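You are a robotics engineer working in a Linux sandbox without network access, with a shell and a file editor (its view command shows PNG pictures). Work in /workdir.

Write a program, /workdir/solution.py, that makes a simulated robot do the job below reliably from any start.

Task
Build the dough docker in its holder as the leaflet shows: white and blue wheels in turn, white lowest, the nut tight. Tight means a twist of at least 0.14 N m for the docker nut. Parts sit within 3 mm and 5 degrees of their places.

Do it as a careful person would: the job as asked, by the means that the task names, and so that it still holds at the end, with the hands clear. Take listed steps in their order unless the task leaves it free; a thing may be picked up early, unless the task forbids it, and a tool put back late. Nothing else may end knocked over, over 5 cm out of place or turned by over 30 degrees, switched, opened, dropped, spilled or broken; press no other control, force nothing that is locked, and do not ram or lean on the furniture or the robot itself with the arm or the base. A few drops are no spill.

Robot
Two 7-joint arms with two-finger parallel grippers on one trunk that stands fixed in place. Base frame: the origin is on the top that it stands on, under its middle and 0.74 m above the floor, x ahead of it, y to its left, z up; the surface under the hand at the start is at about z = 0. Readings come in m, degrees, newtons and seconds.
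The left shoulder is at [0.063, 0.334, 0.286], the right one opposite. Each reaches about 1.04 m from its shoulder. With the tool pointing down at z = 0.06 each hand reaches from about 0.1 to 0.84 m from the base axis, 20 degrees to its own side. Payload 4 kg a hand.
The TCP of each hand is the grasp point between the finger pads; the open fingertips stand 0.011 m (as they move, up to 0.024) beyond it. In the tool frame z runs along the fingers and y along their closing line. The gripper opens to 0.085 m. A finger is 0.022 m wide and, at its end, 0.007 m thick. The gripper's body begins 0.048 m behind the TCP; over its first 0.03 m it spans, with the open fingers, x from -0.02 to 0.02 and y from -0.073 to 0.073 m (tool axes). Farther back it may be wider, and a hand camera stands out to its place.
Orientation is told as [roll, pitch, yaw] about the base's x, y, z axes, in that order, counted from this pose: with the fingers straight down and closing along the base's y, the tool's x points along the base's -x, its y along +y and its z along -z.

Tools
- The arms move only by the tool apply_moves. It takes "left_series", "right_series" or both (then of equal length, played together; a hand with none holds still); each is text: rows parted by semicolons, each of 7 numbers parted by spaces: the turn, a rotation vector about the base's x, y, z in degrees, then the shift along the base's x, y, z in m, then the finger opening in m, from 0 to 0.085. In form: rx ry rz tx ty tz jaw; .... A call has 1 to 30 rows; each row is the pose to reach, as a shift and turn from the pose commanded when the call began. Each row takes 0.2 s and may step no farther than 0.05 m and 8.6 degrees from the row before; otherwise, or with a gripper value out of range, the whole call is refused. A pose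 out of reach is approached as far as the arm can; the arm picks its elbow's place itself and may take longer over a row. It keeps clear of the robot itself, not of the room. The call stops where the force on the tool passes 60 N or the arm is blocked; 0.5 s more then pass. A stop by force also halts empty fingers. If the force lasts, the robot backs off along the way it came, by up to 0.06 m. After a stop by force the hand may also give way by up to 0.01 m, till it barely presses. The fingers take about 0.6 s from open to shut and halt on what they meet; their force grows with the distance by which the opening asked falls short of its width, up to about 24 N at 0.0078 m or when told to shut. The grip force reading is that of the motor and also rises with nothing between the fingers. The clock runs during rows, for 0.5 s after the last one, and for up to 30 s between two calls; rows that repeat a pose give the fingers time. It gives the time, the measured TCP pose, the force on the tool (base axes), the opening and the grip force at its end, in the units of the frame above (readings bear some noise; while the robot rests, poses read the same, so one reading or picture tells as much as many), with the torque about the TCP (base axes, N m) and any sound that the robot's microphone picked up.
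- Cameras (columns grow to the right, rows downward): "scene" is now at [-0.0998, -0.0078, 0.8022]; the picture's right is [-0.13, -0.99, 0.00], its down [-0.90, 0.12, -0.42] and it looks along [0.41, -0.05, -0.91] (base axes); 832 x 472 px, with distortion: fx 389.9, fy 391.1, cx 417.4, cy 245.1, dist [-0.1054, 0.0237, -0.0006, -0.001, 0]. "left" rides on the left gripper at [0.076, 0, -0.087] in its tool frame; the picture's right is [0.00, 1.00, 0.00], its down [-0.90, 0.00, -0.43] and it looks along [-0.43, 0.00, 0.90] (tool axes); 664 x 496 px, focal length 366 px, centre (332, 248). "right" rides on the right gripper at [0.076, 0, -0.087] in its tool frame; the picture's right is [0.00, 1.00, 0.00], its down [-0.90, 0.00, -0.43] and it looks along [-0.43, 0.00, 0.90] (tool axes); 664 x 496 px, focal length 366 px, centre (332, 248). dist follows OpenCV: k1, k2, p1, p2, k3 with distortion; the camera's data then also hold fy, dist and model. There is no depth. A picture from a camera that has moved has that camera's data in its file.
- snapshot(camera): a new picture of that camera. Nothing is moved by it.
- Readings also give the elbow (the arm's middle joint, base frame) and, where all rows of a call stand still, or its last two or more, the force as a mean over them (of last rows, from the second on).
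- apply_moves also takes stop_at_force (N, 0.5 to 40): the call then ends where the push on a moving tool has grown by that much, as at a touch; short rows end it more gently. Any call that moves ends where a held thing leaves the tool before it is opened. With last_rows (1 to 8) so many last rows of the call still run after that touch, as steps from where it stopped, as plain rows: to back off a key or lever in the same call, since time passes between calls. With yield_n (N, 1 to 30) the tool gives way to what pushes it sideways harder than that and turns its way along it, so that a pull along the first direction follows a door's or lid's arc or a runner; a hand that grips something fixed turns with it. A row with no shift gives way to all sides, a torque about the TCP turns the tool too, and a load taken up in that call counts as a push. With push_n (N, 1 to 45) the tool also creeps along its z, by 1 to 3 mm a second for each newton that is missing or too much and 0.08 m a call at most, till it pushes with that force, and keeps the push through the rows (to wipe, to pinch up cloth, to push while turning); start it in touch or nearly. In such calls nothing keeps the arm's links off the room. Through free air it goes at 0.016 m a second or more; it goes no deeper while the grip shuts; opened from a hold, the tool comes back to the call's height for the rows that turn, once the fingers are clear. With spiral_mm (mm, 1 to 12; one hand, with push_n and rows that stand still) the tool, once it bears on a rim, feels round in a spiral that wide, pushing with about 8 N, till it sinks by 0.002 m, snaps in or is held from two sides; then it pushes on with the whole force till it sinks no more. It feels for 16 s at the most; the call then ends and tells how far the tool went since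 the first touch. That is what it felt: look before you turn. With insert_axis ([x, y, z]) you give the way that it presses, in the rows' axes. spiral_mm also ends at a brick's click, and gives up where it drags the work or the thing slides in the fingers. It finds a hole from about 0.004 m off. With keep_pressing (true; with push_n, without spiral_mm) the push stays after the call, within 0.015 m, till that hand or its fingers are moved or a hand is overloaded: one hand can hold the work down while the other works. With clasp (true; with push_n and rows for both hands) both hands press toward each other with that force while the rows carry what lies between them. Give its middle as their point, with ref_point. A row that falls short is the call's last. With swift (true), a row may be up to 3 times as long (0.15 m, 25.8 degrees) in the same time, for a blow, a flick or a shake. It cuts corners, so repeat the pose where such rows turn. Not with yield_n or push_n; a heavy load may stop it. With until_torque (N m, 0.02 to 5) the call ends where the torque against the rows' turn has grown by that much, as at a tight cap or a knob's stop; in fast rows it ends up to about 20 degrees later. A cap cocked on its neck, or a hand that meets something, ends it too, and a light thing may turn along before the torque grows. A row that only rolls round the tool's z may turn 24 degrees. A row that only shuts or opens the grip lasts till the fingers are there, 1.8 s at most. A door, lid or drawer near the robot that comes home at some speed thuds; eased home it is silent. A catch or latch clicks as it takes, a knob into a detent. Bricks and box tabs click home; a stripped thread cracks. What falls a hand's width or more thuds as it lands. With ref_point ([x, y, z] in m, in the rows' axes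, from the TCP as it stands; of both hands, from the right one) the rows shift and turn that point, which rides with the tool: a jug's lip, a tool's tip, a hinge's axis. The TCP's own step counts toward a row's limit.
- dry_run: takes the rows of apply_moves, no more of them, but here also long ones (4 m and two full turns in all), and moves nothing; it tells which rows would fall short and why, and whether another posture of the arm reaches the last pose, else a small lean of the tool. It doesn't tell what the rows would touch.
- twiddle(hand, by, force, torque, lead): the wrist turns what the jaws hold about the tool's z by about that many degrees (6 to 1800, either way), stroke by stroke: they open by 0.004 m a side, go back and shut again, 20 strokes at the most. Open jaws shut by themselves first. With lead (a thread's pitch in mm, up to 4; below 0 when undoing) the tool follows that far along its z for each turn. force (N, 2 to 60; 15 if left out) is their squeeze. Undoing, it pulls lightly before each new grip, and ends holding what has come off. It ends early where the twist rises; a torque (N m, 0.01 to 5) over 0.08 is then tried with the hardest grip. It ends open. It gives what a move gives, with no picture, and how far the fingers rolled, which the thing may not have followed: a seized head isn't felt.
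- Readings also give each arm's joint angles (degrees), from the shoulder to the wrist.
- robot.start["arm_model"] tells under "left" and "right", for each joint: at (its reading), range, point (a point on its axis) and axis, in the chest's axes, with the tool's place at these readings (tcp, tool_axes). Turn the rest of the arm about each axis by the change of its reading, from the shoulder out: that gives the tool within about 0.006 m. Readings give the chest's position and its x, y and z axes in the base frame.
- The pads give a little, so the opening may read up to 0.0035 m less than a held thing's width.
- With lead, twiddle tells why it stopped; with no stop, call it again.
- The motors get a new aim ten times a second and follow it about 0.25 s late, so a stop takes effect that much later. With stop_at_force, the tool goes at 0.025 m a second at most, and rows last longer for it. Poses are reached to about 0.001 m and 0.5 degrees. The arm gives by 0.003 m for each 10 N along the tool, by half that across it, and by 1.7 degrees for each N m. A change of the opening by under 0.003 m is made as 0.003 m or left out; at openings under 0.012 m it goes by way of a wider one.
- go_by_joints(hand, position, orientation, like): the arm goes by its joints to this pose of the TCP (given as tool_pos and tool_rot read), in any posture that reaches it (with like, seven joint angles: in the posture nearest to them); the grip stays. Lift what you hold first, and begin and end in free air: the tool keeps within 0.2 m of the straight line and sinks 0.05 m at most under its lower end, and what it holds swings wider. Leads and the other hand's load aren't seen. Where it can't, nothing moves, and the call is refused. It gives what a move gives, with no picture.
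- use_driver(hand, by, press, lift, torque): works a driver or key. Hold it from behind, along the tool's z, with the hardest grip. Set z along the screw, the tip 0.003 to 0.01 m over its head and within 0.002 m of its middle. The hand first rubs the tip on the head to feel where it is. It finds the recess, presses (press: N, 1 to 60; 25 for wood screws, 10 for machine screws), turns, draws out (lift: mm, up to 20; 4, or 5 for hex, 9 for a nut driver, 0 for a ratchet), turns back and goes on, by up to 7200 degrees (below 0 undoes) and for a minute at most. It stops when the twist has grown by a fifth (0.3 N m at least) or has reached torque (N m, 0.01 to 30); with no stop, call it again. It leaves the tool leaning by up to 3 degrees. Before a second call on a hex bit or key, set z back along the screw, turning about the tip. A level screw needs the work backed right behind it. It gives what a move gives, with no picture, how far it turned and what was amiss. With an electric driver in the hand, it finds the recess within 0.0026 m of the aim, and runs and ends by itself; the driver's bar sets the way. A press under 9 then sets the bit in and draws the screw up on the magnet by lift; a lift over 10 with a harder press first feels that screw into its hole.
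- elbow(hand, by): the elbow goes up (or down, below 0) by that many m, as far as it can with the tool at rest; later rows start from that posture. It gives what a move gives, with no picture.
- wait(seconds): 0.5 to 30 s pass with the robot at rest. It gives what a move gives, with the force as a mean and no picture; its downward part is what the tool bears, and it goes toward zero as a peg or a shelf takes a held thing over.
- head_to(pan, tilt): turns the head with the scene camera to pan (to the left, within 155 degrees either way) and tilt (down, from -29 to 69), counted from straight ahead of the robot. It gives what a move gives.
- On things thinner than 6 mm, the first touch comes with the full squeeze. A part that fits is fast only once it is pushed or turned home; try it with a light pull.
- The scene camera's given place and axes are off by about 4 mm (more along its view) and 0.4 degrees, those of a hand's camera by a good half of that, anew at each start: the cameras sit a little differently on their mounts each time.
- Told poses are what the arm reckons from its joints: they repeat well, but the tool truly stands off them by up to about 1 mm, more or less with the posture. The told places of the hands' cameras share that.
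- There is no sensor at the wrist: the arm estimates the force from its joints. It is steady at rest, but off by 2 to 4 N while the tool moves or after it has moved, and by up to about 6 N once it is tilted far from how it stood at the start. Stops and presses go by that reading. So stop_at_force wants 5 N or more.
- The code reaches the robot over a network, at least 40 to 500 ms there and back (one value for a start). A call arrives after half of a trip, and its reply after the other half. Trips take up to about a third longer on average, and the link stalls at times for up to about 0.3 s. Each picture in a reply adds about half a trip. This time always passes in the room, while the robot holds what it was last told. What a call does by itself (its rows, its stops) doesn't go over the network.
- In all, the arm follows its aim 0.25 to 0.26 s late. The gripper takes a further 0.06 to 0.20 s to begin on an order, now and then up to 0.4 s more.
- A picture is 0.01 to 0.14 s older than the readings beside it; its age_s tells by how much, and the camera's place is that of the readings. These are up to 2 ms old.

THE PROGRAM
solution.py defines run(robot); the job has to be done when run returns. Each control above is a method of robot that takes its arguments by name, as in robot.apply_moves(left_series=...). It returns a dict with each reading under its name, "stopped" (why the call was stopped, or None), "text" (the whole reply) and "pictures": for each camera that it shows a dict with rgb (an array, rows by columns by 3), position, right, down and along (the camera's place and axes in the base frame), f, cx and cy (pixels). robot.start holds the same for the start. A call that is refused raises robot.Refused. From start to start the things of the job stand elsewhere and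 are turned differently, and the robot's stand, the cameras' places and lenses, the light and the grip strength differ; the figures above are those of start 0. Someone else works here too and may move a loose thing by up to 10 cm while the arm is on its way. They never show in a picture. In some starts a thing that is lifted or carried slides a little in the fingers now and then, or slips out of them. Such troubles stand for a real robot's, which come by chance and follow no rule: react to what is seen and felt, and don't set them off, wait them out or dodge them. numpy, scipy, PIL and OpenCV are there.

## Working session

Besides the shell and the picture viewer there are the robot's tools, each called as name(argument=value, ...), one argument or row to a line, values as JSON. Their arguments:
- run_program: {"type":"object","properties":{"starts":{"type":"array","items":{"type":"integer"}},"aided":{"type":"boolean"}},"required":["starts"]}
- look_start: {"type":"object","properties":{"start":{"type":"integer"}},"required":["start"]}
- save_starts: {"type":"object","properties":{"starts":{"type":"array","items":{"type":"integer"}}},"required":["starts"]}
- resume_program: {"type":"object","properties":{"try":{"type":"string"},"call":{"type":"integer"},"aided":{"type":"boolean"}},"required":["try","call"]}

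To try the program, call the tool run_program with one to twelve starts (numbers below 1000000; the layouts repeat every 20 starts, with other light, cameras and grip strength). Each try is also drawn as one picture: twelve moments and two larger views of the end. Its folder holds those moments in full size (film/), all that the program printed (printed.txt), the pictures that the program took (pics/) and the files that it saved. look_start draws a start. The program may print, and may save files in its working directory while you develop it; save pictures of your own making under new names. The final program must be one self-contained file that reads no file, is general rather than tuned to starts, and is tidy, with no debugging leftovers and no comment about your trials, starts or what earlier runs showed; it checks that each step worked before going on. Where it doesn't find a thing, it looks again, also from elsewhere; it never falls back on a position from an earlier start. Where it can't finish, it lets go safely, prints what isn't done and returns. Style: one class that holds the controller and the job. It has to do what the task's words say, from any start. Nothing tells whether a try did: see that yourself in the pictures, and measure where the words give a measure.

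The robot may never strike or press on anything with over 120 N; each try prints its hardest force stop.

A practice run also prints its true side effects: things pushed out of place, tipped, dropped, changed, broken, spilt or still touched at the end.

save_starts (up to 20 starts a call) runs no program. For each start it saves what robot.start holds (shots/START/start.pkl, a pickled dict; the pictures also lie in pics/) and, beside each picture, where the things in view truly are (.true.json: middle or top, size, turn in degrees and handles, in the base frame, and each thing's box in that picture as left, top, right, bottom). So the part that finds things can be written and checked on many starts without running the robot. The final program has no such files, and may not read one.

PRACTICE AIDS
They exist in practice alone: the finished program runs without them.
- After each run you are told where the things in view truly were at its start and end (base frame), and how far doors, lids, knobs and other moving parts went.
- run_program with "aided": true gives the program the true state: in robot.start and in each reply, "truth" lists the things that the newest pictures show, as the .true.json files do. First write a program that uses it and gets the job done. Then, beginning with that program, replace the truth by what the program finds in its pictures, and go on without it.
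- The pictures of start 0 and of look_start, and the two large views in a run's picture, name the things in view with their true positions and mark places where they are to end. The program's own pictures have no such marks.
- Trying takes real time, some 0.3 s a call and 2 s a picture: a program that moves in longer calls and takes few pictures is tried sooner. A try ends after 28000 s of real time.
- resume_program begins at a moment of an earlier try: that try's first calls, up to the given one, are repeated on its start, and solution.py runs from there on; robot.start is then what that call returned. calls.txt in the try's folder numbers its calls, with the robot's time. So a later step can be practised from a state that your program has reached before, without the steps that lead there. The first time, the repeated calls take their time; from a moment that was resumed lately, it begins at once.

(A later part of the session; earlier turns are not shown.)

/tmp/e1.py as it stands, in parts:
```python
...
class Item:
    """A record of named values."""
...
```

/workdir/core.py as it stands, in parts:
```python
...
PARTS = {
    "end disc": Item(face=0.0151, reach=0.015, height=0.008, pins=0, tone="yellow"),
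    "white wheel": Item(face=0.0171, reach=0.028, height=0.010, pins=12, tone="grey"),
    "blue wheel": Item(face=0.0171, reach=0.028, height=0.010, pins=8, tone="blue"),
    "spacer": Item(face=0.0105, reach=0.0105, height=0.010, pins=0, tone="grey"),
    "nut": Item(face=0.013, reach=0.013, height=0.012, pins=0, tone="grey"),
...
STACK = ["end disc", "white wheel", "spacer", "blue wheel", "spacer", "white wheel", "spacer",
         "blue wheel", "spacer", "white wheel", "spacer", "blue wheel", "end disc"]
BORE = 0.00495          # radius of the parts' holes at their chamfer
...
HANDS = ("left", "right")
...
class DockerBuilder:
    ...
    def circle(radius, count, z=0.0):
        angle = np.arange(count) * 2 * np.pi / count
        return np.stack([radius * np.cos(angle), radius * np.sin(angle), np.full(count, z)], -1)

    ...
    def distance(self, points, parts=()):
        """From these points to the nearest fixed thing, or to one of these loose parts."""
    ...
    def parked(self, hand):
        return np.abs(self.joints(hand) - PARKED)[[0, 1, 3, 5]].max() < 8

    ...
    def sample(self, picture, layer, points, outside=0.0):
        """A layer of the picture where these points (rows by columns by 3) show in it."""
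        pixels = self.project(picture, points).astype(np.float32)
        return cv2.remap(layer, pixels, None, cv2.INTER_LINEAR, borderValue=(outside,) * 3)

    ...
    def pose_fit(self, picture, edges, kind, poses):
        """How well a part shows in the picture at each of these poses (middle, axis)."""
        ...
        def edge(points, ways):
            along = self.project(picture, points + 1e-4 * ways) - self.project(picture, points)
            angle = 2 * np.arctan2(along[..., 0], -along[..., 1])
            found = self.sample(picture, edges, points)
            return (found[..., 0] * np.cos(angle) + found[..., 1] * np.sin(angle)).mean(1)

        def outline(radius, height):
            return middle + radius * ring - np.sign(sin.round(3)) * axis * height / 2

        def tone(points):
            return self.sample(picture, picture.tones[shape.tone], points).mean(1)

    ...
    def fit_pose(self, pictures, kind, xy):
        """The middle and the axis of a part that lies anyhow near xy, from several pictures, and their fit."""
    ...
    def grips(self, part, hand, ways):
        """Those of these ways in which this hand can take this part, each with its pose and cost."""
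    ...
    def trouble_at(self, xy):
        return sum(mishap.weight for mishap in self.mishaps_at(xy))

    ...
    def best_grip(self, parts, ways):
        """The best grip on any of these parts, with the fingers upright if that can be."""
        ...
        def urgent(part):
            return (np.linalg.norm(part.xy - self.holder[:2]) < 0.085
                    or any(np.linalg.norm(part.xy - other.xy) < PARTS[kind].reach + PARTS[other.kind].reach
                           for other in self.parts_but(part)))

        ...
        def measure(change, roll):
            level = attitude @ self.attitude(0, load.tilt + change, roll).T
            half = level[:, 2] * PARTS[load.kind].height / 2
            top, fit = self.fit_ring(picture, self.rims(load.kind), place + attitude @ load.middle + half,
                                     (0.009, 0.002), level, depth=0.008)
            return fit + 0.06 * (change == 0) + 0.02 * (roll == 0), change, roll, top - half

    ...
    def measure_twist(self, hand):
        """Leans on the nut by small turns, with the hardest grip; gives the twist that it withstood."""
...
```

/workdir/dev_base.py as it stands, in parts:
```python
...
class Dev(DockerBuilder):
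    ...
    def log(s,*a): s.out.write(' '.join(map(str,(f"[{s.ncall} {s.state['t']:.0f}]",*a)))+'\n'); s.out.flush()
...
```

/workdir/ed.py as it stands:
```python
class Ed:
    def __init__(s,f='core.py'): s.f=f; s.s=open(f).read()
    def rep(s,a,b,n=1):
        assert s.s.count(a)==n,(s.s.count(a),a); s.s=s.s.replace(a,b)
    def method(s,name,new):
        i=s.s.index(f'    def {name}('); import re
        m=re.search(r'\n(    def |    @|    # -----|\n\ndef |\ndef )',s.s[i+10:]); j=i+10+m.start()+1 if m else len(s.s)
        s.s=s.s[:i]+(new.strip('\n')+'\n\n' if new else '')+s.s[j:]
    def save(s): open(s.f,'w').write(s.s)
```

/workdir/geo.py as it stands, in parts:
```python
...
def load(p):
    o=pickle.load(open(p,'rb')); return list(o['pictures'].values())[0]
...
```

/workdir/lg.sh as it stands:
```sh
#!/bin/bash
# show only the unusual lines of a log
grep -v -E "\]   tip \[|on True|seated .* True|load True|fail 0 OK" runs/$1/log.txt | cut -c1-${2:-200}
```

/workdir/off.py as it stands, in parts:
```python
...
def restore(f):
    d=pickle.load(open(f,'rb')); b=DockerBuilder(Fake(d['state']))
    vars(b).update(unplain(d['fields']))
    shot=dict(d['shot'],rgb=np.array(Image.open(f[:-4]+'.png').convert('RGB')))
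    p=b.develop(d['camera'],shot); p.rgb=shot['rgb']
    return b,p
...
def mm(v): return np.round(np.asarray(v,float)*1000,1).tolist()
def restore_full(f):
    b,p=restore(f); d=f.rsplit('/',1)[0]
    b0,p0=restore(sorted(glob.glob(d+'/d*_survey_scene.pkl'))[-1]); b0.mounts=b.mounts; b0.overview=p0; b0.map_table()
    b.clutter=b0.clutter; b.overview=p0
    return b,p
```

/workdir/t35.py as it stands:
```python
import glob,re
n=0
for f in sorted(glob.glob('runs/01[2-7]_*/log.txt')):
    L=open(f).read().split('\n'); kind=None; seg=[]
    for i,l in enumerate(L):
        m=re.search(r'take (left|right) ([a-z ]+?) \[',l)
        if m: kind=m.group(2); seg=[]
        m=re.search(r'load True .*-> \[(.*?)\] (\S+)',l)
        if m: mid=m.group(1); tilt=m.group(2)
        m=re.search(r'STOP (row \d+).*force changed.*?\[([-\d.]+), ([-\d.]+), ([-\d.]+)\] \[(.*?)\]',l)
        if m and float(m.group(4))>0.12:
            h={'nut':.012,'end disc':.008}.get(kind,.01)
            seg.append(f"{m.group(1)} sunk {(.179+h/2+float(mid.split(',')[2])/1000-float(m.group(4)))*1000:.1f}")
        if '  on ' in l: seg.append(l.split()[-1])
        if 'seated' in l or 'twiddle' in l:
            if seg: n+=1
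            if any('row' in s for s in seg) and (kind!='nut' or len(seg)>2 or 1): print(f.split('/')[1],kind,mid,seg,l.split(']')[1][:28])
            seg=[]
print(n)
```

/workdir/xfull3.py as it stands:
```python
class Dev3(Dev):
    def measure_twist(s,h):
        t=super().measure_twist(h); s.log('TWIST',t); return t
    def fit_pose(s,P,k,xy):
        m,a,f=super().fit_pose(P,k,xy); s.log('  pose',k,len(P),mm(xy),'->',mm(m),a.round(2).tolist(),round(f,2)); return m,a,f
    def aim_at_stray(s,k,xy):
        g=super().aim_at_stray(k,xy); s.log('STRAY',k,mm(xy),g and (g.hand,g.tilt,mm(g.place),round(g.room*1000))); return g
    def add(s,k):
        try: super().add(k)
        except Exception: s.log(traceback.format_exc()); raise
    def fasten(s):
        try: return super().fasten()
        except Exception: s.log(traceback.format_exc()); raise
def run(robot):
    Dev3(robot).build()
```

```bash
cd /workdir && cat > e.py <<'E'
from ed import Ed
e=Ed()
e.rep("import least_squares, minimize","import least_squares")
e.rep('''        hulls = [middle + (radius + 0.002) * ball for middles, radii in picture.bodies for middle, radius in zip(middles, radii)
                 if (middle - place) @ axes[:, 2] > radius + 0.01]
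''','''        hulls = [middle + (radius + 0.002) * ball for body in picture.bodies for middle, radius in zip(*body)
                 if (middle - place) @ axes[:, 2] > radius + 0.01]
''')
e.rep('''        fit = 0.3 * facing * edge(top + BORE * ring, way) + 0.3 * tone(outline(shape.face - 0.002, shape.height - 0.004))
        fit -= 0.2 * tone(outline(shape.reach + 0.003, shape.height + 0.006)) + 0.2
        if shape.pins:
            return fit + 0.7 * edge(top + shape.face * ring, way) + 0.4 * np.minimum(tone(middle + 0.022 * ring) - 0.4, 0)
        sides = middle + np.array([[-1], [-1], [1], [1]]) * shape.face * across + np.array([[-1], [1]] * 2) * axis * 0.002
        return (fit + 0.5 * edge(outline(shape.face, shape.height), way) + 0.2 * edge(top + shape.face * ring, way)
                + 0.3 * (1 - facing) * edge(sides, axis))
''','''        face = edge(top + shape.face * ring, way)
        fit = (0.3 * facing * edge(top + BORE * ring, way) - 0.2
               + 0.3 * tone(outline(shape.face - 0.002, shape.height - 0.004))
               - 0.2 * tone(outline(shape.reach + 0.003, shape.height + 0.006)))
        if shape.pins:
            return fit + 0.7 * face + 0.4 * np.minimum(tone(middle + 0.022 * ring) - 0.4, 0)
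        side, end = np.array([[-1, -1, 1, 1], [-1, 1, -1, 1]])[..., None]
        flanks = edge(middle + side * shape.face * across + end * 0.002 * axis, axis)
        return fit + 0.2 * face + 0.5 * edge(outline(shape.face, shape.height), way) + 0.3 * (1 - facing) * flanks
''')
e.rep('''                fits += np.concatenate([self.pose_fit(picture, edges, kind, chunk) for chunk in np.array_split(poses, 8)])
''','''                fits += np.concatenate([self.pose_fit(picture, edges, kind, some) for some in np.array_split(poses, 8)])
''')
e.rep('''            if contrast < 0.4 or self.sample(picture, picture.tones[tone], top + self.circle(0.008, 24)[None]).mean() < 0.6:
''','''            face = self.sample(picture, picture.tones[tone], top + self.circle(0.008, 24)[None])
            if contrast < 0.4 or face.mean() < 0.6:
''')
e.rep('''"""Looks for so many parts of this kind: with the scene camera, then with the hands, first where it was blind."""''','''"""Looks for so many parts of a kind: with the scene camera, then with the hands, first where it was blind."""''')
e.rep('''        return [Item(hand=hand, part=part, place=places[i], attitude=attitudes[i], opening=opening, tilt=ways[i].tilt,
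                     steady=ways[i].steady, room=room[i], failed=failed[i], cost=seconds + ways[i].cost + 60 * failed[i])
                for i, seconds in zip(usable, cost)]
''','''        return [Item(hand=hand, part=part, place=places[i], attitude=attitudes[i], opening=opening,
                     tilt=ways[i].tilt, steady=ways[i].steady, room=room[i], failed=failed[i],
                     cost=seconds + ways[i].cost + 60 * failed[i]) for i, seconds in zip(usable, cost)]
''')
e.rep('''            options = [grip for part in parts for hand in HANDS for grip in self.grips(part, hand, ways(part, hand, stances))]
''','''            options = [grip for part in parts for hand in HANDS
                       for grip in self.grips(part, hand, ways(part, hand, stances))]
''')
e.rep('''        first = self.best_grip([part for part in parts if urgent(part) and not self.trouble_at(part.xy)], self.flat_ways)
        return first or self.best_grip(parts, self.flat_ways)
''','''        first = [part for part in parts if urgent(part) and not self.trouble_at(part.xy)]
        return self.best_grip(first, self.flat_ways) or self.best_grip(parts, self.flat_ways)
''')
e.rep('''        fit, change, roll, middle = max(measure(0, roll) for roll in (range(-12, 13, 2) if PARTS[load.kind].pins else [0]))
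''','''        rolls = range(-12, 13, 2) if PARTS[load.kind].pins else [0]
        fit, change, roll, middle = max(measure(0, roll) for roll in rolls)
''')
e.save()
E
python3 e.py; awk 'length>120' core.py | wc -l; cat > t43.py <<'E'
from off import *
fs=[f for f in sorted(glob.glob('runs/016_start52/d*aim_at*.pkl'))][-5:-2]
P=[restore(f) for f in fs]; b=P[-1][0]
print(b.fit_pose([p for _,p in P],'nut',np.array([.4312,-.3003])))
E
python3 t43.py; cat core.py dev_base.py xfull3.py > solution.py
```

```text
0
(array([ 0.42742823, -0.30196646,  0.01328581]), array([0.98780309, 0.15498262, 0.01501482]), np.float64(0.31310837876645287))
```

run_program(
  starts=[111,112,113,114,115,116,117,118,124,126,127,139],
)

```text
start 111: the program ran to its end; ended at 713 s after 340 calls; force stops 0; side effects: none; picture: runs/019_start111/film.png
truly, at the start (base frame, m): end disc middle [0.41, -0.072, 0.004], turned -88.0 degrees; white pin wheel middle [0.129, 0.159, 0.005], turned 165.0 degrees; blue pin wheel middle [0.274, -0.11, 0.005], turned 147.0 degrees; wheel spacer middle [0.411, -0.125, 0.005], turned 147.0 degrees; white pin wheel middle [0.376, 0.015, 0.005], turned -20.0 degrees; wheel spacer middle [0.277, -0.293, 0.005], turned -178.0 degrees; blue pin wheel middle [0.23, 0.153, 0.005], turned -146.0 degrees; wheel spacer middle [0.298, -0.426, 0.005], turned -149.0 degrees; white pin wheel middle [0.278, 0.004, 0.005], turned -28.0 degrees; wheel spacer middle [0.105, -0.163, 0.005], turned -100.0 degrees; blue pin wheel middle [0.387, 0.121, 0.005], turned 124.0 degrees; end disc middle [0.272, -0.363, 0.004], turned -122.0 degrees; docker nut middle [0.248, -0.199, 0.006], turned -170.0 degrees; leaflet middle [0.555, -0.194,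 0.133], turned -93.0 degrees; docker frame middle [0.345, -0.222, 0.097], turned -90.0 degrees
truly, at the end (base frame, m): white pin wheel middle [0.345, -0.133, 0.13], turned 103.0 degrees; blue pin wheel middle [0.345, -0.133, 0.071], turned -23.0 degrees; white pin wheel middle [0.345, -0.133, 0.09], turned -44.0 degrees; blue pin wheel middle [0.345, -0.133, 0.15], turned 157.0 degrees; white pin wheel middle [0.345, -0.133, 0.051], turned -46.0 degrees; blue pin wheel middle [0.345, -0.133, 0.11], turned 112.0 degrees; end disc middle [0.345, -0.133, 0.159], turned -112.0 degrees; docker nut middle [0.345, -0.133, 0.172], turned -109.0 degrees
The dough docker is built; its nut withstands 0.23 N m.

start 112: the program ran to its end; ended at 703 s after 329 calls; force stops 0; side effects: none; picture: runs/019_start112/film.png
truly, at the start (base frame, m): end disc middle [0.473, -0.107, 0.004], turned 11.0 degrees; white pin wheel middle [0.183, 0.301, 0.005], turned -59.0 degrees; wheel spacer middle [0.45, 0.129, 0.005], turned -161.0 degrees; blue pin wheel middle [0.468, -0.035, 0.005], turned -81.0 degrees; wheel spacer middle [0.252, -0.057, 0.005], turned -23.0 degrees; white pin wheel middle [0.3, 0.199, 0.005], turned -56.0 degrees; wheel spacer middle [0.193, -0.113, 0.005], turned 106.0 degrees; blue pin wheel middle [0.157, 0.102, 0.005], turned 30.0 degrees; wheel spacer middle [0.412, -0.237, 0.005], turned 176.0 degrees; white pin wheel middle [0.348, 0.112, 0.005], turned 96.0 degrees; wheel spacer middle [0.328, -0.19, 0.005], turned 69.0 degrees; blue pin wheel middle [0.467, 0.269, 0.005], turned -53.0 degrees; end disc middle [0.239, -0.223, 0.004], turned -19.0 degrees; docker nut middle [0.228, 0.01, 0.006], turned 167.0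 degrees; leaflet middle [0.614, -0.002, 0.133], turned -90.0 degrees; docker frame middle [0.395, -0.072, 0.097], turned -90.0 degrees
truly, at the end (base frame, m): end disc middle [0.395, 0.018, 0.159], turned 38.0 degrees; white pin wheel middle [0.395, 0.018, 0.13], turned -75.0 degrees; blue pin wheel middle [0.395, 0.017, 0.071], turned -62.0 degrees; white pin wheel middle [0.395, 0.018, 0.09], turned -74.0 degrees; blue pin wheel middle [0.395, 0.018, 0.15], turned -22.0 degrees; wheel spacer middle [0.395, 0.018, 0.12], turned -151.0 degrees; white pin wheel middle [0.395, 0.017, 0.051], turned 76.0 degrees; wheel spacer middle [0.395, 0.018, 0.14], turned -173.0 degrees; blue pin wheel middle [0.395, 0.018, 0.11], turned -115.0 degrees; docker nut middle [0.395, 0.018, 0.172], turned 146.0 degrees
The dough docker is built; its nut withstands 0.27 N m.

start 113: the program ran to its end; ended at 772 s after 328 calls; force stops 0; side effects: none; picture: runs/019_start113/film.png
truly, at the start (base frame, m): end disc middle [0.285, -0.214, 0.004], turned 66.0 degrees; white pin wheel middle [0.086, 0.176, 0.005], turned 111.0 degrees; wheel spacer middle [0.481, 0.157, 0.005], turned -144.0 degrees; blue pin wheel middle [0.342, 0.26, 0.005], turned -90.0 degrees; wheel spacer middle [0.343, 0.019, 0.005], turned -151.0 degrees; white pin wheel middle [0.47, 0.083, 0.005], turned 172.0 degrees; wheel spacer middle [0.411, -0.125, 0.005], turned -158.0 degrees; blue pin wheel middle [0.274, 0.005, 0.005], turned -71.0 degrees; wheel spacer middle [0.216, 0.139, 0.005], turned 154.0 degrees; white pin wheel middle [0.466, 0.243, 0.005], turned -151.0 degrees; wheel spacer middle [0.341, 0.192, 0.005], turned 136.0 degrees; blue pin wheel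 middle [0.455, 0.409, 0.005], turned -12.0 degrees; end disc middle [0.317, 0.09, 0.004], turned 70.0 degrees; docker nut middle [0.124, -0.049, 0.006], turned 15.0 degrees; docker frame middle [0.395, 0.028, 0.097], turned -90.0 degrees; leaflet middle [0.618, 0.02, 0.133], turned -90.0 degrees
truly, at the end (base frame, m): end disc middle [0.395, 0.117, 0.159], turned 68.0 degrees; white pin wheel middle [0.396, 0.117, 0.09], turned 74.0 degrees; blue pin wheel middle [0.395, 0.118, 0.071], turned -112.0 degrees; white pin wheel middle [0.395, 0.118, 0.051], turned 165.0 degrees; blue pin wheel middle [0.395, 0.117, 0.11], turned -112.0 degrees; white pin wheel middle [0.395, 0.117, 0.13], turned 165.0 degrees; blue pin wheel middle [0.395, 0.117, 0.15], turned -70.0 degrees; docker nut middle [0.395, 0.117, 0.172], turned 78.0 degrees
The dough docker is built; its nut withstands 0.39 N m.

start 114: the program ran to its end; ended at 815 s after 361 calls; force stops 0; side effects: none; picture: runs/019_start114/film.png
truly, at the start (base frame, m): end disc middle [0.176, 0.243, 0.004], turned -38.0 degrees; white pin wheel middle [0.156, -0.112, 0.005], turned 144.0 degrees; wheel spacer middle [0.145, 0.183, 0.005], turned 39.0 degrees; blue pin wheel middle [0.364, 0.209, 0.005], turned -91.0 degrees; wheel spacer middle [0.19, 0.296, 0.005], turned -27.0 degrees; white pin wheel middle [0.365, 0.341, 0.005], turned -36.0 degrees; wheel spacer middle [0.069, -0.212, 0.005], turned 50.0 degrees; blue pin wheel middle [0.179, 0.397, 0.005], turned -4.0 degrees; wheel spacer middle [0.258, 0.167, 0.005], turned -57.0 degrees; white pin wheel middle [0.135, -0.003, 0.005], turned 9.0 degrees; wheel spacer middle [0.263, 0.056, 0.005], turned 35.0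 degrees; blue pin wheel middle [0.413, 0.12, 0.005], turned -91.0 degrees; end disc middle [0.212, 0.05, 0.004], turned 4.0 degrees; docker nut middle [0.23, -0.122, 0.006], turned 173.0 degrees; docker frame middle [0.345, -0.022, 0.097], turned -90.0 degrees; leaflet middle [0.566, 0.05, 0.133], turned -89.0 degrees
truly, at the end (base frame, m): end disc middle [0.345, 0.068, 0.159], turned -71.0 degrees; white pin wheel middle [0.345, 0.068, 0.09], turned -165.0 degrees; blue pin wheel middle [0.345, 0.068, 0.11], turned -113.0 degrees; white pin wheel middle [0.346, 0.068, 0.13], turned -105.0 degrees; blue pin wheel middle [0.345, 0.068, 0.15], turned -112.0 degrees; white pin wheel middle [0.345, 0.068, 0.051], turned 45.0 degrees; blue pin wheel middle [0.345, 0.067, 0.071], turned -162.0 degrees; docker nut middle [0.345, 0.068, 0.172], turned -144.0 degrees
The dough docker is built; its nut withstands 0.22 N m.

start 115: the program ran to its end; ended at 773 s after 379 calls; force stops 0; side effects: none; picture: runs/019_start115/film.png
truly, at the start (base frame, m): end disc middle [0.417, 0.208, 0.004], turned -169.0 degrees; white pin wheel middle [0.16, 0.298, 0.005], turned 6.0 degrees; wheel spacer middle [0.417, 0.101, 0.005], turned -104.0 degrees; blue pin wheel middle [0.265, 0.292, 0.005], turned 146.0 degrees; wheel spacer middle [0.093, -0.054, 0.005], turned 180.0 degrees; white pin wheel middle [0.189, 0.414, 0.005], turned -102.0 degrees; wheel spacer middle [0.247, -0.048, 0.005], turned 15.0 degrees; wheel spacer middle [0.17, -0.145, 0.005], turned 131.0 degrees; white pin wheel middle [0.257, 0.204, 0.005], turned 90.0 degrees; wheel spacer middle [0.218, 0.032, 0.005], turned -47.0 degrees; blue pin wheel middle [0.371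, 0.41, 0.005], turned 169.0 degrees; end disc middle [0.354, -0.138, 0.004], turned -29.0 degrees; docker nut middle [0.168, 0.071, 0.006], turned -75.0 degrees; docker frame middle [0.345, 0.078, 0.097], turned -90.0 degrees; copper hopper middle [0.39, 0.608, 0.022], turned -90.0 degrees; leaflet middle [0.559, 0.155, 0.133], turned -89.0 degrees
truly, at the end (base frame, m): white pin wheel middle [0.345, 0.167, 0.09], turned 14.0 degrees; blue pin wheel middle [0.345, 0.167, 0.071], turned 153.0 degrees; white pin wheel middle [0.345, 0.167, 0.13], turned -135.0 degrees; blue pin wheel middle [0.345, 0.167, 0.15], turned -68.0 degrees; white pin wheel middle [0.346, 0.167, 0.051], turned -15.0 degrees; blue pin wheel middle [0.345, 0.167, 0.11], turned 112.0 degrees; end disc middle [0.346, 0.167, 0.159], turned -38.0 degrees; docker nut middle [0.345, 0.167, 0.172], turned -63.0 degrees
The dough docker is built; its nut withstands 0.21 N m.

start 116: the program ran to its end; ended at 741 s after 325 calls; force stops 0; side effects: none; picture: runs/019_start116/film.png
truly, at the start (base frame, m): end disc middle [0.237, -0.223, 0.004], turned -67.0 degrees; white pin wheel middle [0.364, 0.137, 0.005], turned -56.0 degrees; wheel spacer middle [0.48, -0.154, 0.005], turned 113.0 degrees; blue pin wheel middle [0.527, 0.214, 0.005], turned 112.0 degrees; wheel spacer middle [0.141, -0.052, 0.005], turned 44.0 degrees; white pin wheel middle [0.461, 0.085, 0.005], turned -127.0 degrees; wheel spacer middle [0.184, -0.183, 0.005], turned -15.0 degrees; blue pin wheel middle [0.106, 0.103, 0.005], turned 115.0 degrees; wheel spacer middle [0.3, -0.257, 0.005], turned 100.0 degrees; white pin wheel middle [0.248, 0.104, 0.005], turned 174.0 degrees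; wheel spacer middle [0.306, -0.047, 0.005], turned 113.0 degrees; blue pin wheel middle [0.47, -0.064, 0.005], turned 114.0 degrees; end disc middle [0.263, -0.117, 0.004], turned -101.0 degrees; docker nut middle [0.307, -0.195, 0.006], turned -108.0 degrees; docker frame middle [0.395, -0.172, 0.097], turned -90.0 degrees; leaflet middle [0.621, -0.103, 0.133], turned -90.0 degrees
truly, at the end (base frame, m): end disc middle [0.395, -0.082, 0.159], turned -73.0 degrees; white pin wheel middle [0.395, -0.083, 0.09], turned -38.0 degrees; blue pin wheel middle [0.395, -0.082, 0.15], turned 66.0 degrees; white pin wheel middle [0.395, -0.082, 0.13], turned -108.0 degrees; blue pin wheel middle [0.395, -0.082, 0.11], turned 112.0 degrees; white pin wheel middle [0.395, -0.082, 0.051], turned 133.0 degrees; blue pin wheel middle [0.395, -0.082, 0.071], turned 111.0 degrees; docker nut middle [0.395, -0.082, 0.172], turned 34.0 degrees
The dough docker is built; its nut withstands 0.29 N m.

start 117: the program ran to its end; ended at 717 s after 347 calls; force stops 0; side effects: none; picture: runs/019_start117/film.png
truly, at the start (base frame, m): end disc middle [0.27, -0.219, 0.004], turned 85.0 degrees; white pin wheel middle [0.133, -0.144, 0.005], turned -21.0 degrees; wheel spacer middle [0.224, -0.189, 0.005], turned 112.0 degrees; blue pin wheel middle [0.285, 0.255, 0.005], turned 91.0 degrees; wheel spacer middle [0.442, 0.26, 0.005], turned 4.0 degrees; white pin wheel middle [0.229, 0.13, 0.005], turned 60.0 degrees; wheel spacer middle [0.312, -0.139, 0.005], turned -166.0 degrees; blue pin wheel middle [0.086, 0.209, 0.005], turned 1.0 degrees; wheel spacer middle [0.317, 0.08, 0.005], turned 169.0 degrees; white pin wheel middle [0.317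, 0.163, 0.005], turned 5.0 degrees; wheel spacer middle [0.349, -0.295, 0.005], turned 17.0 degrees; blue pin wheel middle [0.52, 0.199, 0.005], turned 177.0 degrees; end disc middle [0.215, -0.28, 0.004], turned -51.0 degrees; docker nut middle [0.269, -0.086, 0.006], turned -55.0 degrees; docker frame middle [0.395, -0.072, 0.097], turned -90.0 degrees; leaflet middle [0.557, -0.106, 0.133], turned -91.0 degrees
truly, at the end (base frame, m): white pin wheel middle [0.396, 0.018, 0.13], turned -15.0 degrees; blue pin wheel middle [0.396, 0.018, 0.11], turned 24.0 degrees; white pin wheel middle [0.396, 0.018, 0.09], turned 45.0 degrees; blue pin wheel middle [0.395, 0.018, 0.15], turned -24.0 degrees; white pin wheel middle [0.396, 0.018, 0.051], turned -15.0 degrees; blue pin wheel middle [0.396, 0.017, 0.071], turned 157.0 degrees; end disc middle [0.396, 0.018, 0.159], turned -74.0 degrees; docker nut middle [0.395, 0.018, 0.172], turned -25.0 degrees
The dough docker is built; its nut withstands 0.22 N m.

start 118: the program ran to its end; ended at 732 s after 335 calls; force stops 0; side effects: none; picture: runs/019_start118/film.png
truly, at the start (base frame, m): end disc middle [0.173, -0.07, 0.004], turned 65.0 degrees; white pin wheel middle [0.119, 0.06, 0.005], turned -90.0 degrees; wheel spacer middle [0.228, -0.046, 0.005], turned 114.0 degrees; blue pin wheel middle [0.29, 0.184, 0.005], turned 96.0 degrees; wheel spacer middle [0.151, -0.119, 0.005], turned -5.0 degrees; white pin wheel middle [0.325, 0.095, 0.005], turned 101.0 degrees; wheel spacer middle [0.145, -0.182, 0.005], turned -171.0 degrees; blue pin wheel middle [0.076, 0.211, 0.005], turned -18.0 degrees; wheel spacer middle [0.383, -0.112, 0.005], turned 115.0 degrees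; white pin wheel middle [0.211, 0.117, 0.005], turned -1.0 degrees; wheel spacer middle [0.232, -0.315, 0.005], turned -25.0 degrees; blue pin wheel middle [0.083, -0.054, 0.005], turned -86.0 degrees; end disc middle [0.145, -0.268, 0.004], turned -37.0 degrees; docker nut middle [0.313, -0.291, 0.006], turned 68.0 degrees; leaflet middle [0.516, -0.046, 0.133], turned -90.0 degrees; docker frame middle [0.295, -0.122, 0.097], turned -90.0 degrees
truly, at the end (base frame, m): white pin wheel middle [0.296, -0.033, 0.13], turned -77.0 degrees; blue pin wheel middle [0.295, -0.033, 0.071], turned 63.0 degrees; white pin wheel middle [0.295, -0.033, 0.09], turned 74.0 degrees; blue pin wheel middle [0.296, -0.033, 0.11], turned 23.0 degrees; white pin wheel middle [0.296, -0.032, 0.051], turned -16.0 degrees; blue pin wheel middle [0.296, -0.033, 0.15], turned -65.0 degrees; end disc middle [0.295, -0.033, 0.159], turned -61.0 degrees; docker nut middle [0.295, -0.033, 0.172], turned 108.0 degrees
The dough docker is built; its nut withstands 0.20 N m.

start 124: the program ran to its end; ended at 771 s after 366 calls; force stops 0; side effects: none; picture: runs/019_start124/film.png
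truly, at the start (base frame, m): end disc middle [0.158, -0.126, 0.004], turned 110.0 degrees; white pin wheel middle [0.363, 0.141, 0.005], turned 133.0 degrees; wheel spacer middle [0.488, 0.045, 0.005], turned 93.0 degrees; blue pin wheel middle [0.273, -0.025, 0.005], turned -3.0 degrees; wheel spacer middle [0.455, -0.045, 0.005], turned -124.0 degrees; white pin wheel middle [0.465, 0.117, 0.005], turned -92.0 degrees; wheel spacer middle [0.317, -0.266, 0.005], turned 126.0 degrees; blue pin wheel middle [0.141, 0.202, 0.005], turned -155.0 degrees; wheel spacer middle [0.235, -0.189, 0.005], turned 14.0 degrees; white pin wheel middle [0.279, -0.116, 0.005], turned 131.0 degrees; wheel spacer middle [0.22, -0.263, 0.005], turned -74.0 degrees; blue pin wheel middle [0.365, 0.28, 0.005], turned -172.0 degrees; end disc middle [0.258, 0.16, 0.004], turned 98.0 degrees; docker nut middle [0.341, -0.209, 0.006], turned 46.0 degrees; leaflet middle [0.62, 0.011, 0.133], turned -91.0 degrees; docker frame middle [0.395, -0.072, 0.097], turned -90.0 degrees
truly, at the end (base frame, m): white pin wheel middle [0.395, 0.018, 0.09], turned 104.0 degrees; blue pin wheel middle [0.395, 0.018, 0.071], turned 153.0 degrees; wheel spacer middle [0.395, 0.018, 0.14], turned -123.0 degrees; white pin wheel middle [0.395, 0.018, 0.051], turned -106.0 degrees; blue pin wheel middle [0.395, 0.018, 0.15], turned -159.0 degrees; white pin wheel middle [0.395, 0.018, 0.13], turned 165.0 degrees; blue pin wheel middle [0.395, 0.018, 0.11], turned 156.0 degrees; end disc middle [0.395, 0.018, 0.159], turned 99.0 degrees; docker nut middle [0.395, 0.018, 0.172], turned 46.0 degrees
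The dough docker is built; its nut withstands 0.27 N m.

start 126: the program ran to its end; ended at 761 s after 323 calls; force stops 0; side effects: none; picture: runs/019_start126/film.png
truly, at the start (base frame, m): end disc middle [0.359, -0.272, 0.004], turned -125.0 degrees; white pin wheel middle [0.107, -0.188, 0.005], turned -86.0 degrees; wheel spacer middle [0.033, 0.107, 0.005], turned -17.0 degrees; blue pin wheel middle [0.249, 0.099, 0.005], turned 179.0 degrees; wheel spacer middle [0.19, 0.084, 0.005], turned -65.0 degrees; white pin wheel middle [0.36, -0.022, 0.005], turned -91.0 degrees; wheel spacer middle [0.251, 0.043, 0.005], turned -75.0 degrees; blue pin wheel middle [0.125, 0.138, 0.005], turned 110.0 degrees; wheel spacer middle [0.311, 0.039, 0.005], turned -107.0 degrees; white pin wheel middle [0.288, 0.251, 0.005], turned 148.0 degrees; wheel spacer middle [0.139, -0.282, 0.005], turned 135.0 degrees; blue pin wheel middle [0.196, -0.032, 0.005], turned 157.0 degrees; end disc middle [0.087, 0.04, 0.004], turned 61.0 degrees; docker nut middle [0.193, -0.135, 0.006], turned 178.0 degrees; docker frame middle [0.295, -0.122, 0.097], turned -90.0 degrees; leaflet middle [0.518, -0.037, 0.133], turned -89.0 degrees
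truly, at the end (base frame, m): white pin wheel middle [0.295, -0.032, 0.13], turned -106.0 degrees; blue pin wheel middle [0.295, -0.032, 0.11], turned 156.0 degrees; white pin wheel middle [0.296, -0.032, 0.051], turned -76.0 degrees; blue pin wheel middle [0.296, -0.032, 0.15], turned 67.0 degrees; white pin wheel middle [0.295, -0.032, 0.09], turned 105.0 degrees; blue pin wheel middle [0.296, -0.032, 0.071], turned 113.0 degrees; end disc middle [0.295, -0.032, 0.159], turned 21.0 degrees; docker nut middle [0.295, -0.032, 0.172], turned -121.0 degrees
The dough docker is built; its nut withstands 0.22 N m.

start 127: the program ran to its end; ended at 770 s after 333 calls; force stops 0; side effects: none; picture: runs/019_start127/film.png
truly, at the start (base frame, m): end disc middle [0.168, -0.356, 0.004], turned 78.0 degrees; white pin wheel middle [0.109, -0.067, 0.005], turned 78.0 degrees; wheel spacer middle [0.333, -0.367, 0.005], turned -40.0 degrees; blue pin wheel middle [0.23, 0.188, 0.005], turned -179.0 degrees; wheel spacer middle [0.149, 0.094, 0.005], turned -106.0 degrees; white pin wheel middle [0.363, 0.025, 0.005], turned -38.0 degrees; wheel spacer middle [0.295, -0.093, 0.005], turned 149.0 degrees; blue pin wheel middle [0.486, 0.189, 0.005], turned -161.0 degrees; wheel spacer middle [0.201, -0.188, 0.005], turned -112.0 degrees; white pin wheel middle [0.055, 0.136, 0.005], turned -112.0 degrees; wheel spacer middle [0.255, -0.344, 0.005], turned 77.0 degrees; blue pin wheel middle [0.468, 0.076, 0.005], turned 27.0 degrees; end disc middle [0.24, -0.012, 0.004], turned -169.0 degrees; docker nut middle [0.259, -0.252, 0.006], turned 97.0 degrees; leaflet middle [0.562, -0.197, 0.133], turned -87.0 degrees; docker frame middle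 [0.345, -0.172, 0.097], turned -90.0 degrees
truly, at the end (base frame, m): end disc middle [0.345, -0.082, 0.159], turned 45.0 degrees; white pin wheel middle [0.345, -0.082, 0.09], turned 76.0 degrees; blue pin wheel middle [0.345, -0.082, 0.071], turned 154.0 degrees; white pin wheel middle [0.345, -0.082, 0.051], turned -75.0 degrees; blue pin wheel middle [0.345, -0.082, 0.11], turned -110.0 degrees; white pin wheel middle [0.345, -0.082, 0.13], turned -136.0 degrees; blue pin wheel middle [0.345, -0.082, 0.15], turned -69.0 degrees; docker nut middle [0.345, -0.082, 0.172], turned -132.0 degrees
The dough docker is built; its nut withstands 0.22 N m.

start 139: the program ran to its end; ended at 760 s after 343 calls; force stops 0; side effects: none; picture: runs/019_start139/film.png
truly, at the start (base frame, m): end disc middle [0.196, -0.204, 0.004], turned 126.0 degrees; white pin wheel middle [0.26, -0.119, 0.005], turned 100.0 degrees; wheel spacer middle [0.282, 0.059, 0.005], turned -60.0 degrees; blue pin wheel middle [0.301, 0.274, 0.005], turned -96.0 degrees; wheel spacer middle [0.091, -0.151, 0.005], turned -143.0 degrees; white pin wheel middle [0.391, 0.152, 0.005], turned -8.0 degrees; wheel spacer middle [0.136, -0.163, 0.005], turned 87.0 degrees; blue pin wheel middle [0.249, 0.145, 0.005], turned -2.0 degrees; wheel spacer middle [0.235, 0.036, 0.005], turned 87.0 degrees; white pin wheel middle [0.125, 0.209, 0.005], turned -33.0 degrees; wheel spacer middle [0.268, -0.239, 0.005], turned -72.0 degrees; blue pin wheel middle [0.441, 0.291, 0.005], turned -112.0 degrees; end disc middle [0.132, -0.288, 0.004], turned 2.0 degrees; docker nut middle [0.148, 0.017, 0.006], turned -119.0 degrees; docker frame middle [0.345, -0.072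, 0.097], turned -90.0 degrees; leaflet middle [0.558, -0.003, 0.133], turned -89.0 degrees
truly, at the end (base frame, m): white pin wheel middle [0.345, 0.018, 0.09], turned -104.0 degrees; blue pin wheel middle [0.346, 0.018, 0.15], turned -68.0 degrees; white pin wheel middle [0.346, 0.018, 0.051], turned -13.0 degrees; blue pin wheel middle [0.345, 0.017, 0.071], turned -27.0 degrees; white pin wheel middle [0.345, 0.018, 0.13], turned -15.0 degrees; blue pin wheel middle [0.345, 0.018, 0.11], turned -115.0 degrees; end disc middle [0.345, 0.018, 0.159], turned 6.0 degrees; docker nut middle [0.345, 0.018, 0.172], turned -119.0 degrees
The dough docker is built; its nut withstands 0.27 N m.
```

```bash
cd /workdir; cp core.py core_v4.py; cat > lg2.sh <<'E'
#!/bin/bash
for d in runs/$1_start*; do n=$(basename $d); echo == $n; ./lg.sh $n 190 | grep -v -E "survey|calibrated|twiddle|tw real|TWIST|force changed by as much|truth \[\]|fail 0 no"; done
E
chmod +x lg2.sh; ./lg2.sh 019; grep -h "load True" runs/019_*/log.txt | awk '{r=$(NF-1); if (r!=0) c[r]++} END{for(k in c) printf "%s:%s ",k,c[k]; print ""}'; python3 t35.py >/dev/null; sed -i "s/01\[2-7\]/019/" t35.py; python3 t35.py | grep -v nut; grep -h TWIST runs/01[79]_*/log.txt | awk '{printf "%.2f ",$NF}'
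```

```text
== 019_start111
[91 158] take right spacer [297.1, -426.9] moved [0.0, 0.0] yaw 70 tilt 0 room 29 fail 1 no 0.0328
[225 367] SET DOWN right
== 019_start112
[40 80] take left white wheel [348.0, 112.8] moved [0.0, 0.0] yaw 171 tilt 0 room 18 fail 1 no 0.0681
[42 83] take left white wheel [377.1, 151.0] moved [0.0, 0.0] yaw -150 tilt 0 room 21 fail 1 no 0.0681
== 019_start113
== 019_start114
[237 412] take right blue wheel [179.6, 396.9] moved [0.0, 0.0] yaw 131 tilt -16 room 19 fail 1 no 0.0688
[242 426] take left blue wheel [148.1, 407.9] moved [0.0, 0.0] yaw 176 tilt -35 room 32 fail 1 no 0.0688
[242 426] SEARCH blue wheel 1
[251 442] search -> True
[259 457] SET DOWN left
== 019_start115
[188 314]    go_by_joints STOP stopped (left hand): the held thing left the tool; the commanded pose is now the measured one [0.3074, 0.1, 0.2404] [2.7, -2.5, 0.0] ['heard: thud']
[190 316]   on False
[195 320] seated 8 spacer False []
[195 320] SEARCH spacer 2
[197 323] search -> True
[225 364] SET DOWN left
[280 444] SET DOWN left
== 019_start116
== 019_start117
[246 393] SET DOWN right
== 019_start118
[241 409] SET DOWN left
== 019_start124
[74 127] take left blue wheel [272.2, -24.1] moved [0.0, 0.0] yaw -160 tilt 0 room 18 fail 1 no 0.068
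[78 142] take left blue wheel [302.3, 15.8] moved [0.0, 0.0] yaw 24 tilt 0 room 30 fail 1 no 0.068
[245 400]    apply_moves STOP row 8 (right hand): the held thing left the tool; the commanded pose is now the measured one [0.1411, 0.2016, 0.2083] [-0.6, -0.3, -1.2] ['heard: thud']
[248 404]   on False
[253 409] seated 11 blue wheel False []
[253 409] SEARCH blue wheel 1
[255 412] search -> True
[263 428]    apply_moves STOP row 8 (right hand): the held thing left the tool; the commanded pose is now the measured one [0.1214, 0.2183, 0.235] [-1.4, 0.6, -0.2] ['heard: thud']
[265 433]   on False
[270 438] seated 11 blue wheel False []
[270 438] SEARCH blue wheel 1
[272 442] search -> True
== 019_start126
== 019_start127
[75 153] take right blue wheel [229.1, 189.4] moved [0.0, 0.0] yaw -157 tilt 0 room 51 fail 1 no 0.0683
== 019_start139
[260 454] SET DOWN left
-4:1 -2:4 2:6 4:3 6:1 8:2 
019_start113 blue wheel -1.3, -0.3, 14.0 ['row 9 sunk 3.0', 'True']  seated 3 blue wheel True 
171
0.22 0.31 0.24 0.23 0.24 0.28 0.23 0.23 0.22 0.36 0.27 0.25 0.23 0.27 0.39 0.22 0.21 0.29 0.22 0.20 0.27 0.22 0.22 0.27 
```

```bash
cd /workdir && cat > t44.py <<'E'
from off import *
from multiprocessing import Pool
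def one(s):
    f=[f for f in sorted(glob.glob('runs/01[79]_start*/d*_take_up_*.pkl')) if int(f.split('start')[1].split('/')[0])%20==s][0]
    b,p=restore_full(f); rng=np.random.default_rng(s); out=[]
    b.mounts.setdefault('left',np.zeros(6)); b.mounts.setdefault('right',np.zeros(6))
    parts=list(b.parts)
    for part in parts:
        R=PARTS[part.kind].reach
        for k in range(8):
            a=rng.uniform(0,2*np.pi); d=rng.uniform(0.04,0.1)
            path=part.xy+np.linspace(0,d,50)[:,None]*[np.cos(a),np.sin(a)]
            idx=rng.choice([i for i,k in enumerate(STACK+['nut']) if k==part.kind]); b.placed=idx
            left=(STACK+['nut'])[idx+1:]; others=[]
            for o in parts:
                if o is not part and o.kind in left: left.remove(o.kind); others.append(o)
            room=b.distance(np.c_[path,np.full(50,0.006)],others)-R
            bad=np.flatnonzero(room<0.001); xy=path[bad[0]-1] if len(bad) and bad[0] else path[-1]
            new=Item(**{**vars(part),'xy':xy}); b.parts=others+[new]
            ours=b.ours(xy)
            near=b.distance(np.r_[xy,0.006][None],others)[0]-R
            easy=near>0.09 and 0.15<xy[0]<0.42 and abs(xy[1])<0.2
            g=True if easy else b.best_grip([new],b.flat_ways)
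            out.append((s,part.kind,int(idx),mm(xy),mm(xy-b.holder[:2]),bool(len(bad)),bool(ours),bool(g),round(near*1000)))
    return out
R=sum(Pool(2).map(one,range(20),1),[])
pickle.dump(R,open('/tmp/mc.pkl','wb'))
print(len(R),sum(r[5] for r in R),'not ours',sum(not r[6] for r in R),'no grip',sum(not r[7] for r in R),'no grip, free move',sum(not r[7] and not r[5] for r in R))
E
(time python3 t44.py) > /tmp/mc.txt 2>&1; cat /tmp/mc.txt
```

```text
2296 527 not ours 10 no grip 20 no grip, free move 0

real	4m5.515s
user	8m0.175s
sys	0m1.147s
```

```bash
cd /workdir && grep -E "^\[2[4-8][0-9] " runs/019_start124/log.txt | cut -c1-170 | grep -v tip
```

```text
[245 400]    apply_moves STOP row 8 (right hand): the held thing left the tool; the commanded pose is now the measured one [0.1411, 0.2016, 0.2083] [-0.6, -0.3, -1.2] ['h
[245 400] take right blue wheel [141.8, 202.1] moved [-0.8, 0.1] yaw -134 tilt 0 room 14 fail 0 OK 0.0
[248 404]   on False
[253 409] seated 11 blue wheel False []
[253 409] SEARCH blue wheel 1
[255 412]   truth []
[255 412] search -> True
[263 428]    apply_moves STOP row 8 (right hand): the held thing left the tool; the commanded pose is now the measured one [0.1214, 0.2183, 0.235] [-1.4, 0.6, -0.2] ['hea
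[263 428] take right blue wheel [121.4, 218.6] moved [0.4, -0.2] yaw 134 tilt 0 room 5 fail 0 OK 0.0411
[265 433]   on False
[270 438] seated 11 blue wheel False []
[270 438] SEARCH blue wheel 1
[272 442]   truth []
[272 442] search -> True
[280 457] take right blue wheel [183.8, 273.0] moved [-0.4, -1.9] yaw 171 tilt 0 room 14 fail 0 OK 0.0532
[283 461]   load True [-0.0, 0.0, 15.9] -> [-1.0, -0.1, 17.7] 0 2 0.0532
[285 465]   on True
```

```bash
cd /workdir && python3 -c "
import pickle
for r in pickle.load(open('/tmp/mc.pkl','rb')):
    if not r[6] or not r[7]: print(r)
"
```

```text
(2, 'white wheel', 5, [208.0, -500.6], [-136.9, -467.9], False, False, True, 148)
(2, 'nut', 13, [107.4, -374.9], [-237.5, -342.2], True, True, False, 2)
(3, 'blue wheel', 11, [410.3, -136.7], [64.9, -4.5], True, True, False, 2)
(5, 'nut', 13, [52.5, 464.8], [-342.1, 348.2], False, False, True, 72)
(5, 'nut', 13, [48.7, 461.6], [-345.8, 345.1], False, False, True, 69)
(5, 'nut', 13, [38.6, 27.2], [-356.0, -89.4], True, True, False, -13)
(5, 'nut', 13, [-99.2, 23.3], [-493.7, -93.3], True, False, True, 37)
(5, 'nut', 13, [-108.2, 14.0], [-502.8, -102.6], True, False, True, 44)
(5, 'nut', 13, [25.4, 4.5], [-369.2, -112.1], True, True, False, -13)
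(5, 'nut', 13, [19.1, 38.1], [-375.4, -78.5], True, True, False, -13)
(5, 'nut', 13, [-13.5, -16.8], [-408.1, -133.3], True, True, False, -13)
(5, 'nut', 13, [-119.3, 65.3], [-513.9, -51.2], True, False, True, 67)
(6, 'white wheel', 9, [358.6, -22.8], [64.1, 9.8], True, True, False, 1)
(6, 'spacer', 8, [337.0, 11.8], [42.5, 44.4], True, True, False, 2)
(6, 'spacer', 2, [332.8, 11.6], [38.3, 44.2], True, True, False, 1)
(7, 'nut', 13, [14.9, -352.9], [-330.3, -270.4], True, True, False, -12)
(8, 'white wheel', 1, [228.2, -530.5], [-117.2, -497.2], False, False, True, 115)
(8, 'white wheel', 9, [246.6, -501.5], [-98.8, -468.2], False, False, True, 99)
(8, 'white wheel', 1, [240.1, -494.6], [-105.3, -461.4], False, False, True, 91)
(10, 'end disc', 0, [503.8, -124.7], [108.5, -142.5], True, True, False, 1)
(11, 'end disc', 12, [396.1, -122.2], [51.1, 10.1], True, True, False, 1)
(11, 'spacer', 8, [391.6, -129.1], [46.6, 3.2], True, True, False, 1)
(12, 'spacer', 6, [378.2, -164.9], [-16.9, -183.3], True, True, False, 1)
(13, 'spacer', 6, [394.5, -65.2], [0.6, -183.2], True, True, False, 1)
(13, 'spacer', 8, [441.2, 103.8], [47.3, -14.3], True, True, False, 2)
(13, 'nut', 13, [39.7, 457.8], [-354.3, 339.7], False, False, True, 66)
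(15, 'spacer', 8, [391.7, 151.6], [47.1, -15.4], True, True, False, 2)
(15, 'spacer', 10, [392.4, 126.8], [47.8, -40.2], True, True, False, 2)
(16, 'spacer', 2, [442.3, -102.7], [47.4, -20.3], True, True, False, 2)
(18, 'nut', 13, [289.8, -219.2], [-5.2, -186.4], True, True, False, 2)
```

```bash
cd /workdir && cat > e.py <<'E'
from ed import Ed
e=Ed('xfull3.py')
e.rep('''        t=super().measure_twist(h); s.log('TWIST',t); return t
''','''        s.tw=[]; t=super().measure_twist(h); s.log('TWIST',round(t,2),np.round(np.array(s.tw)-s.tw[0],2).tolist()); return t
    def call(s,control,**k):
        r=super().call(control,**k)
        if control=='wait' and hasattr(s,'tw'): s.tw.append(r[[h for h in HANDS if not s.parked(h)][0]+'_torque'][2])
        return r
''')
e.save()
E
python3 e.py; cat core.py dev_base.py xfull3.py > solution.py
```

```text
(no output)
```

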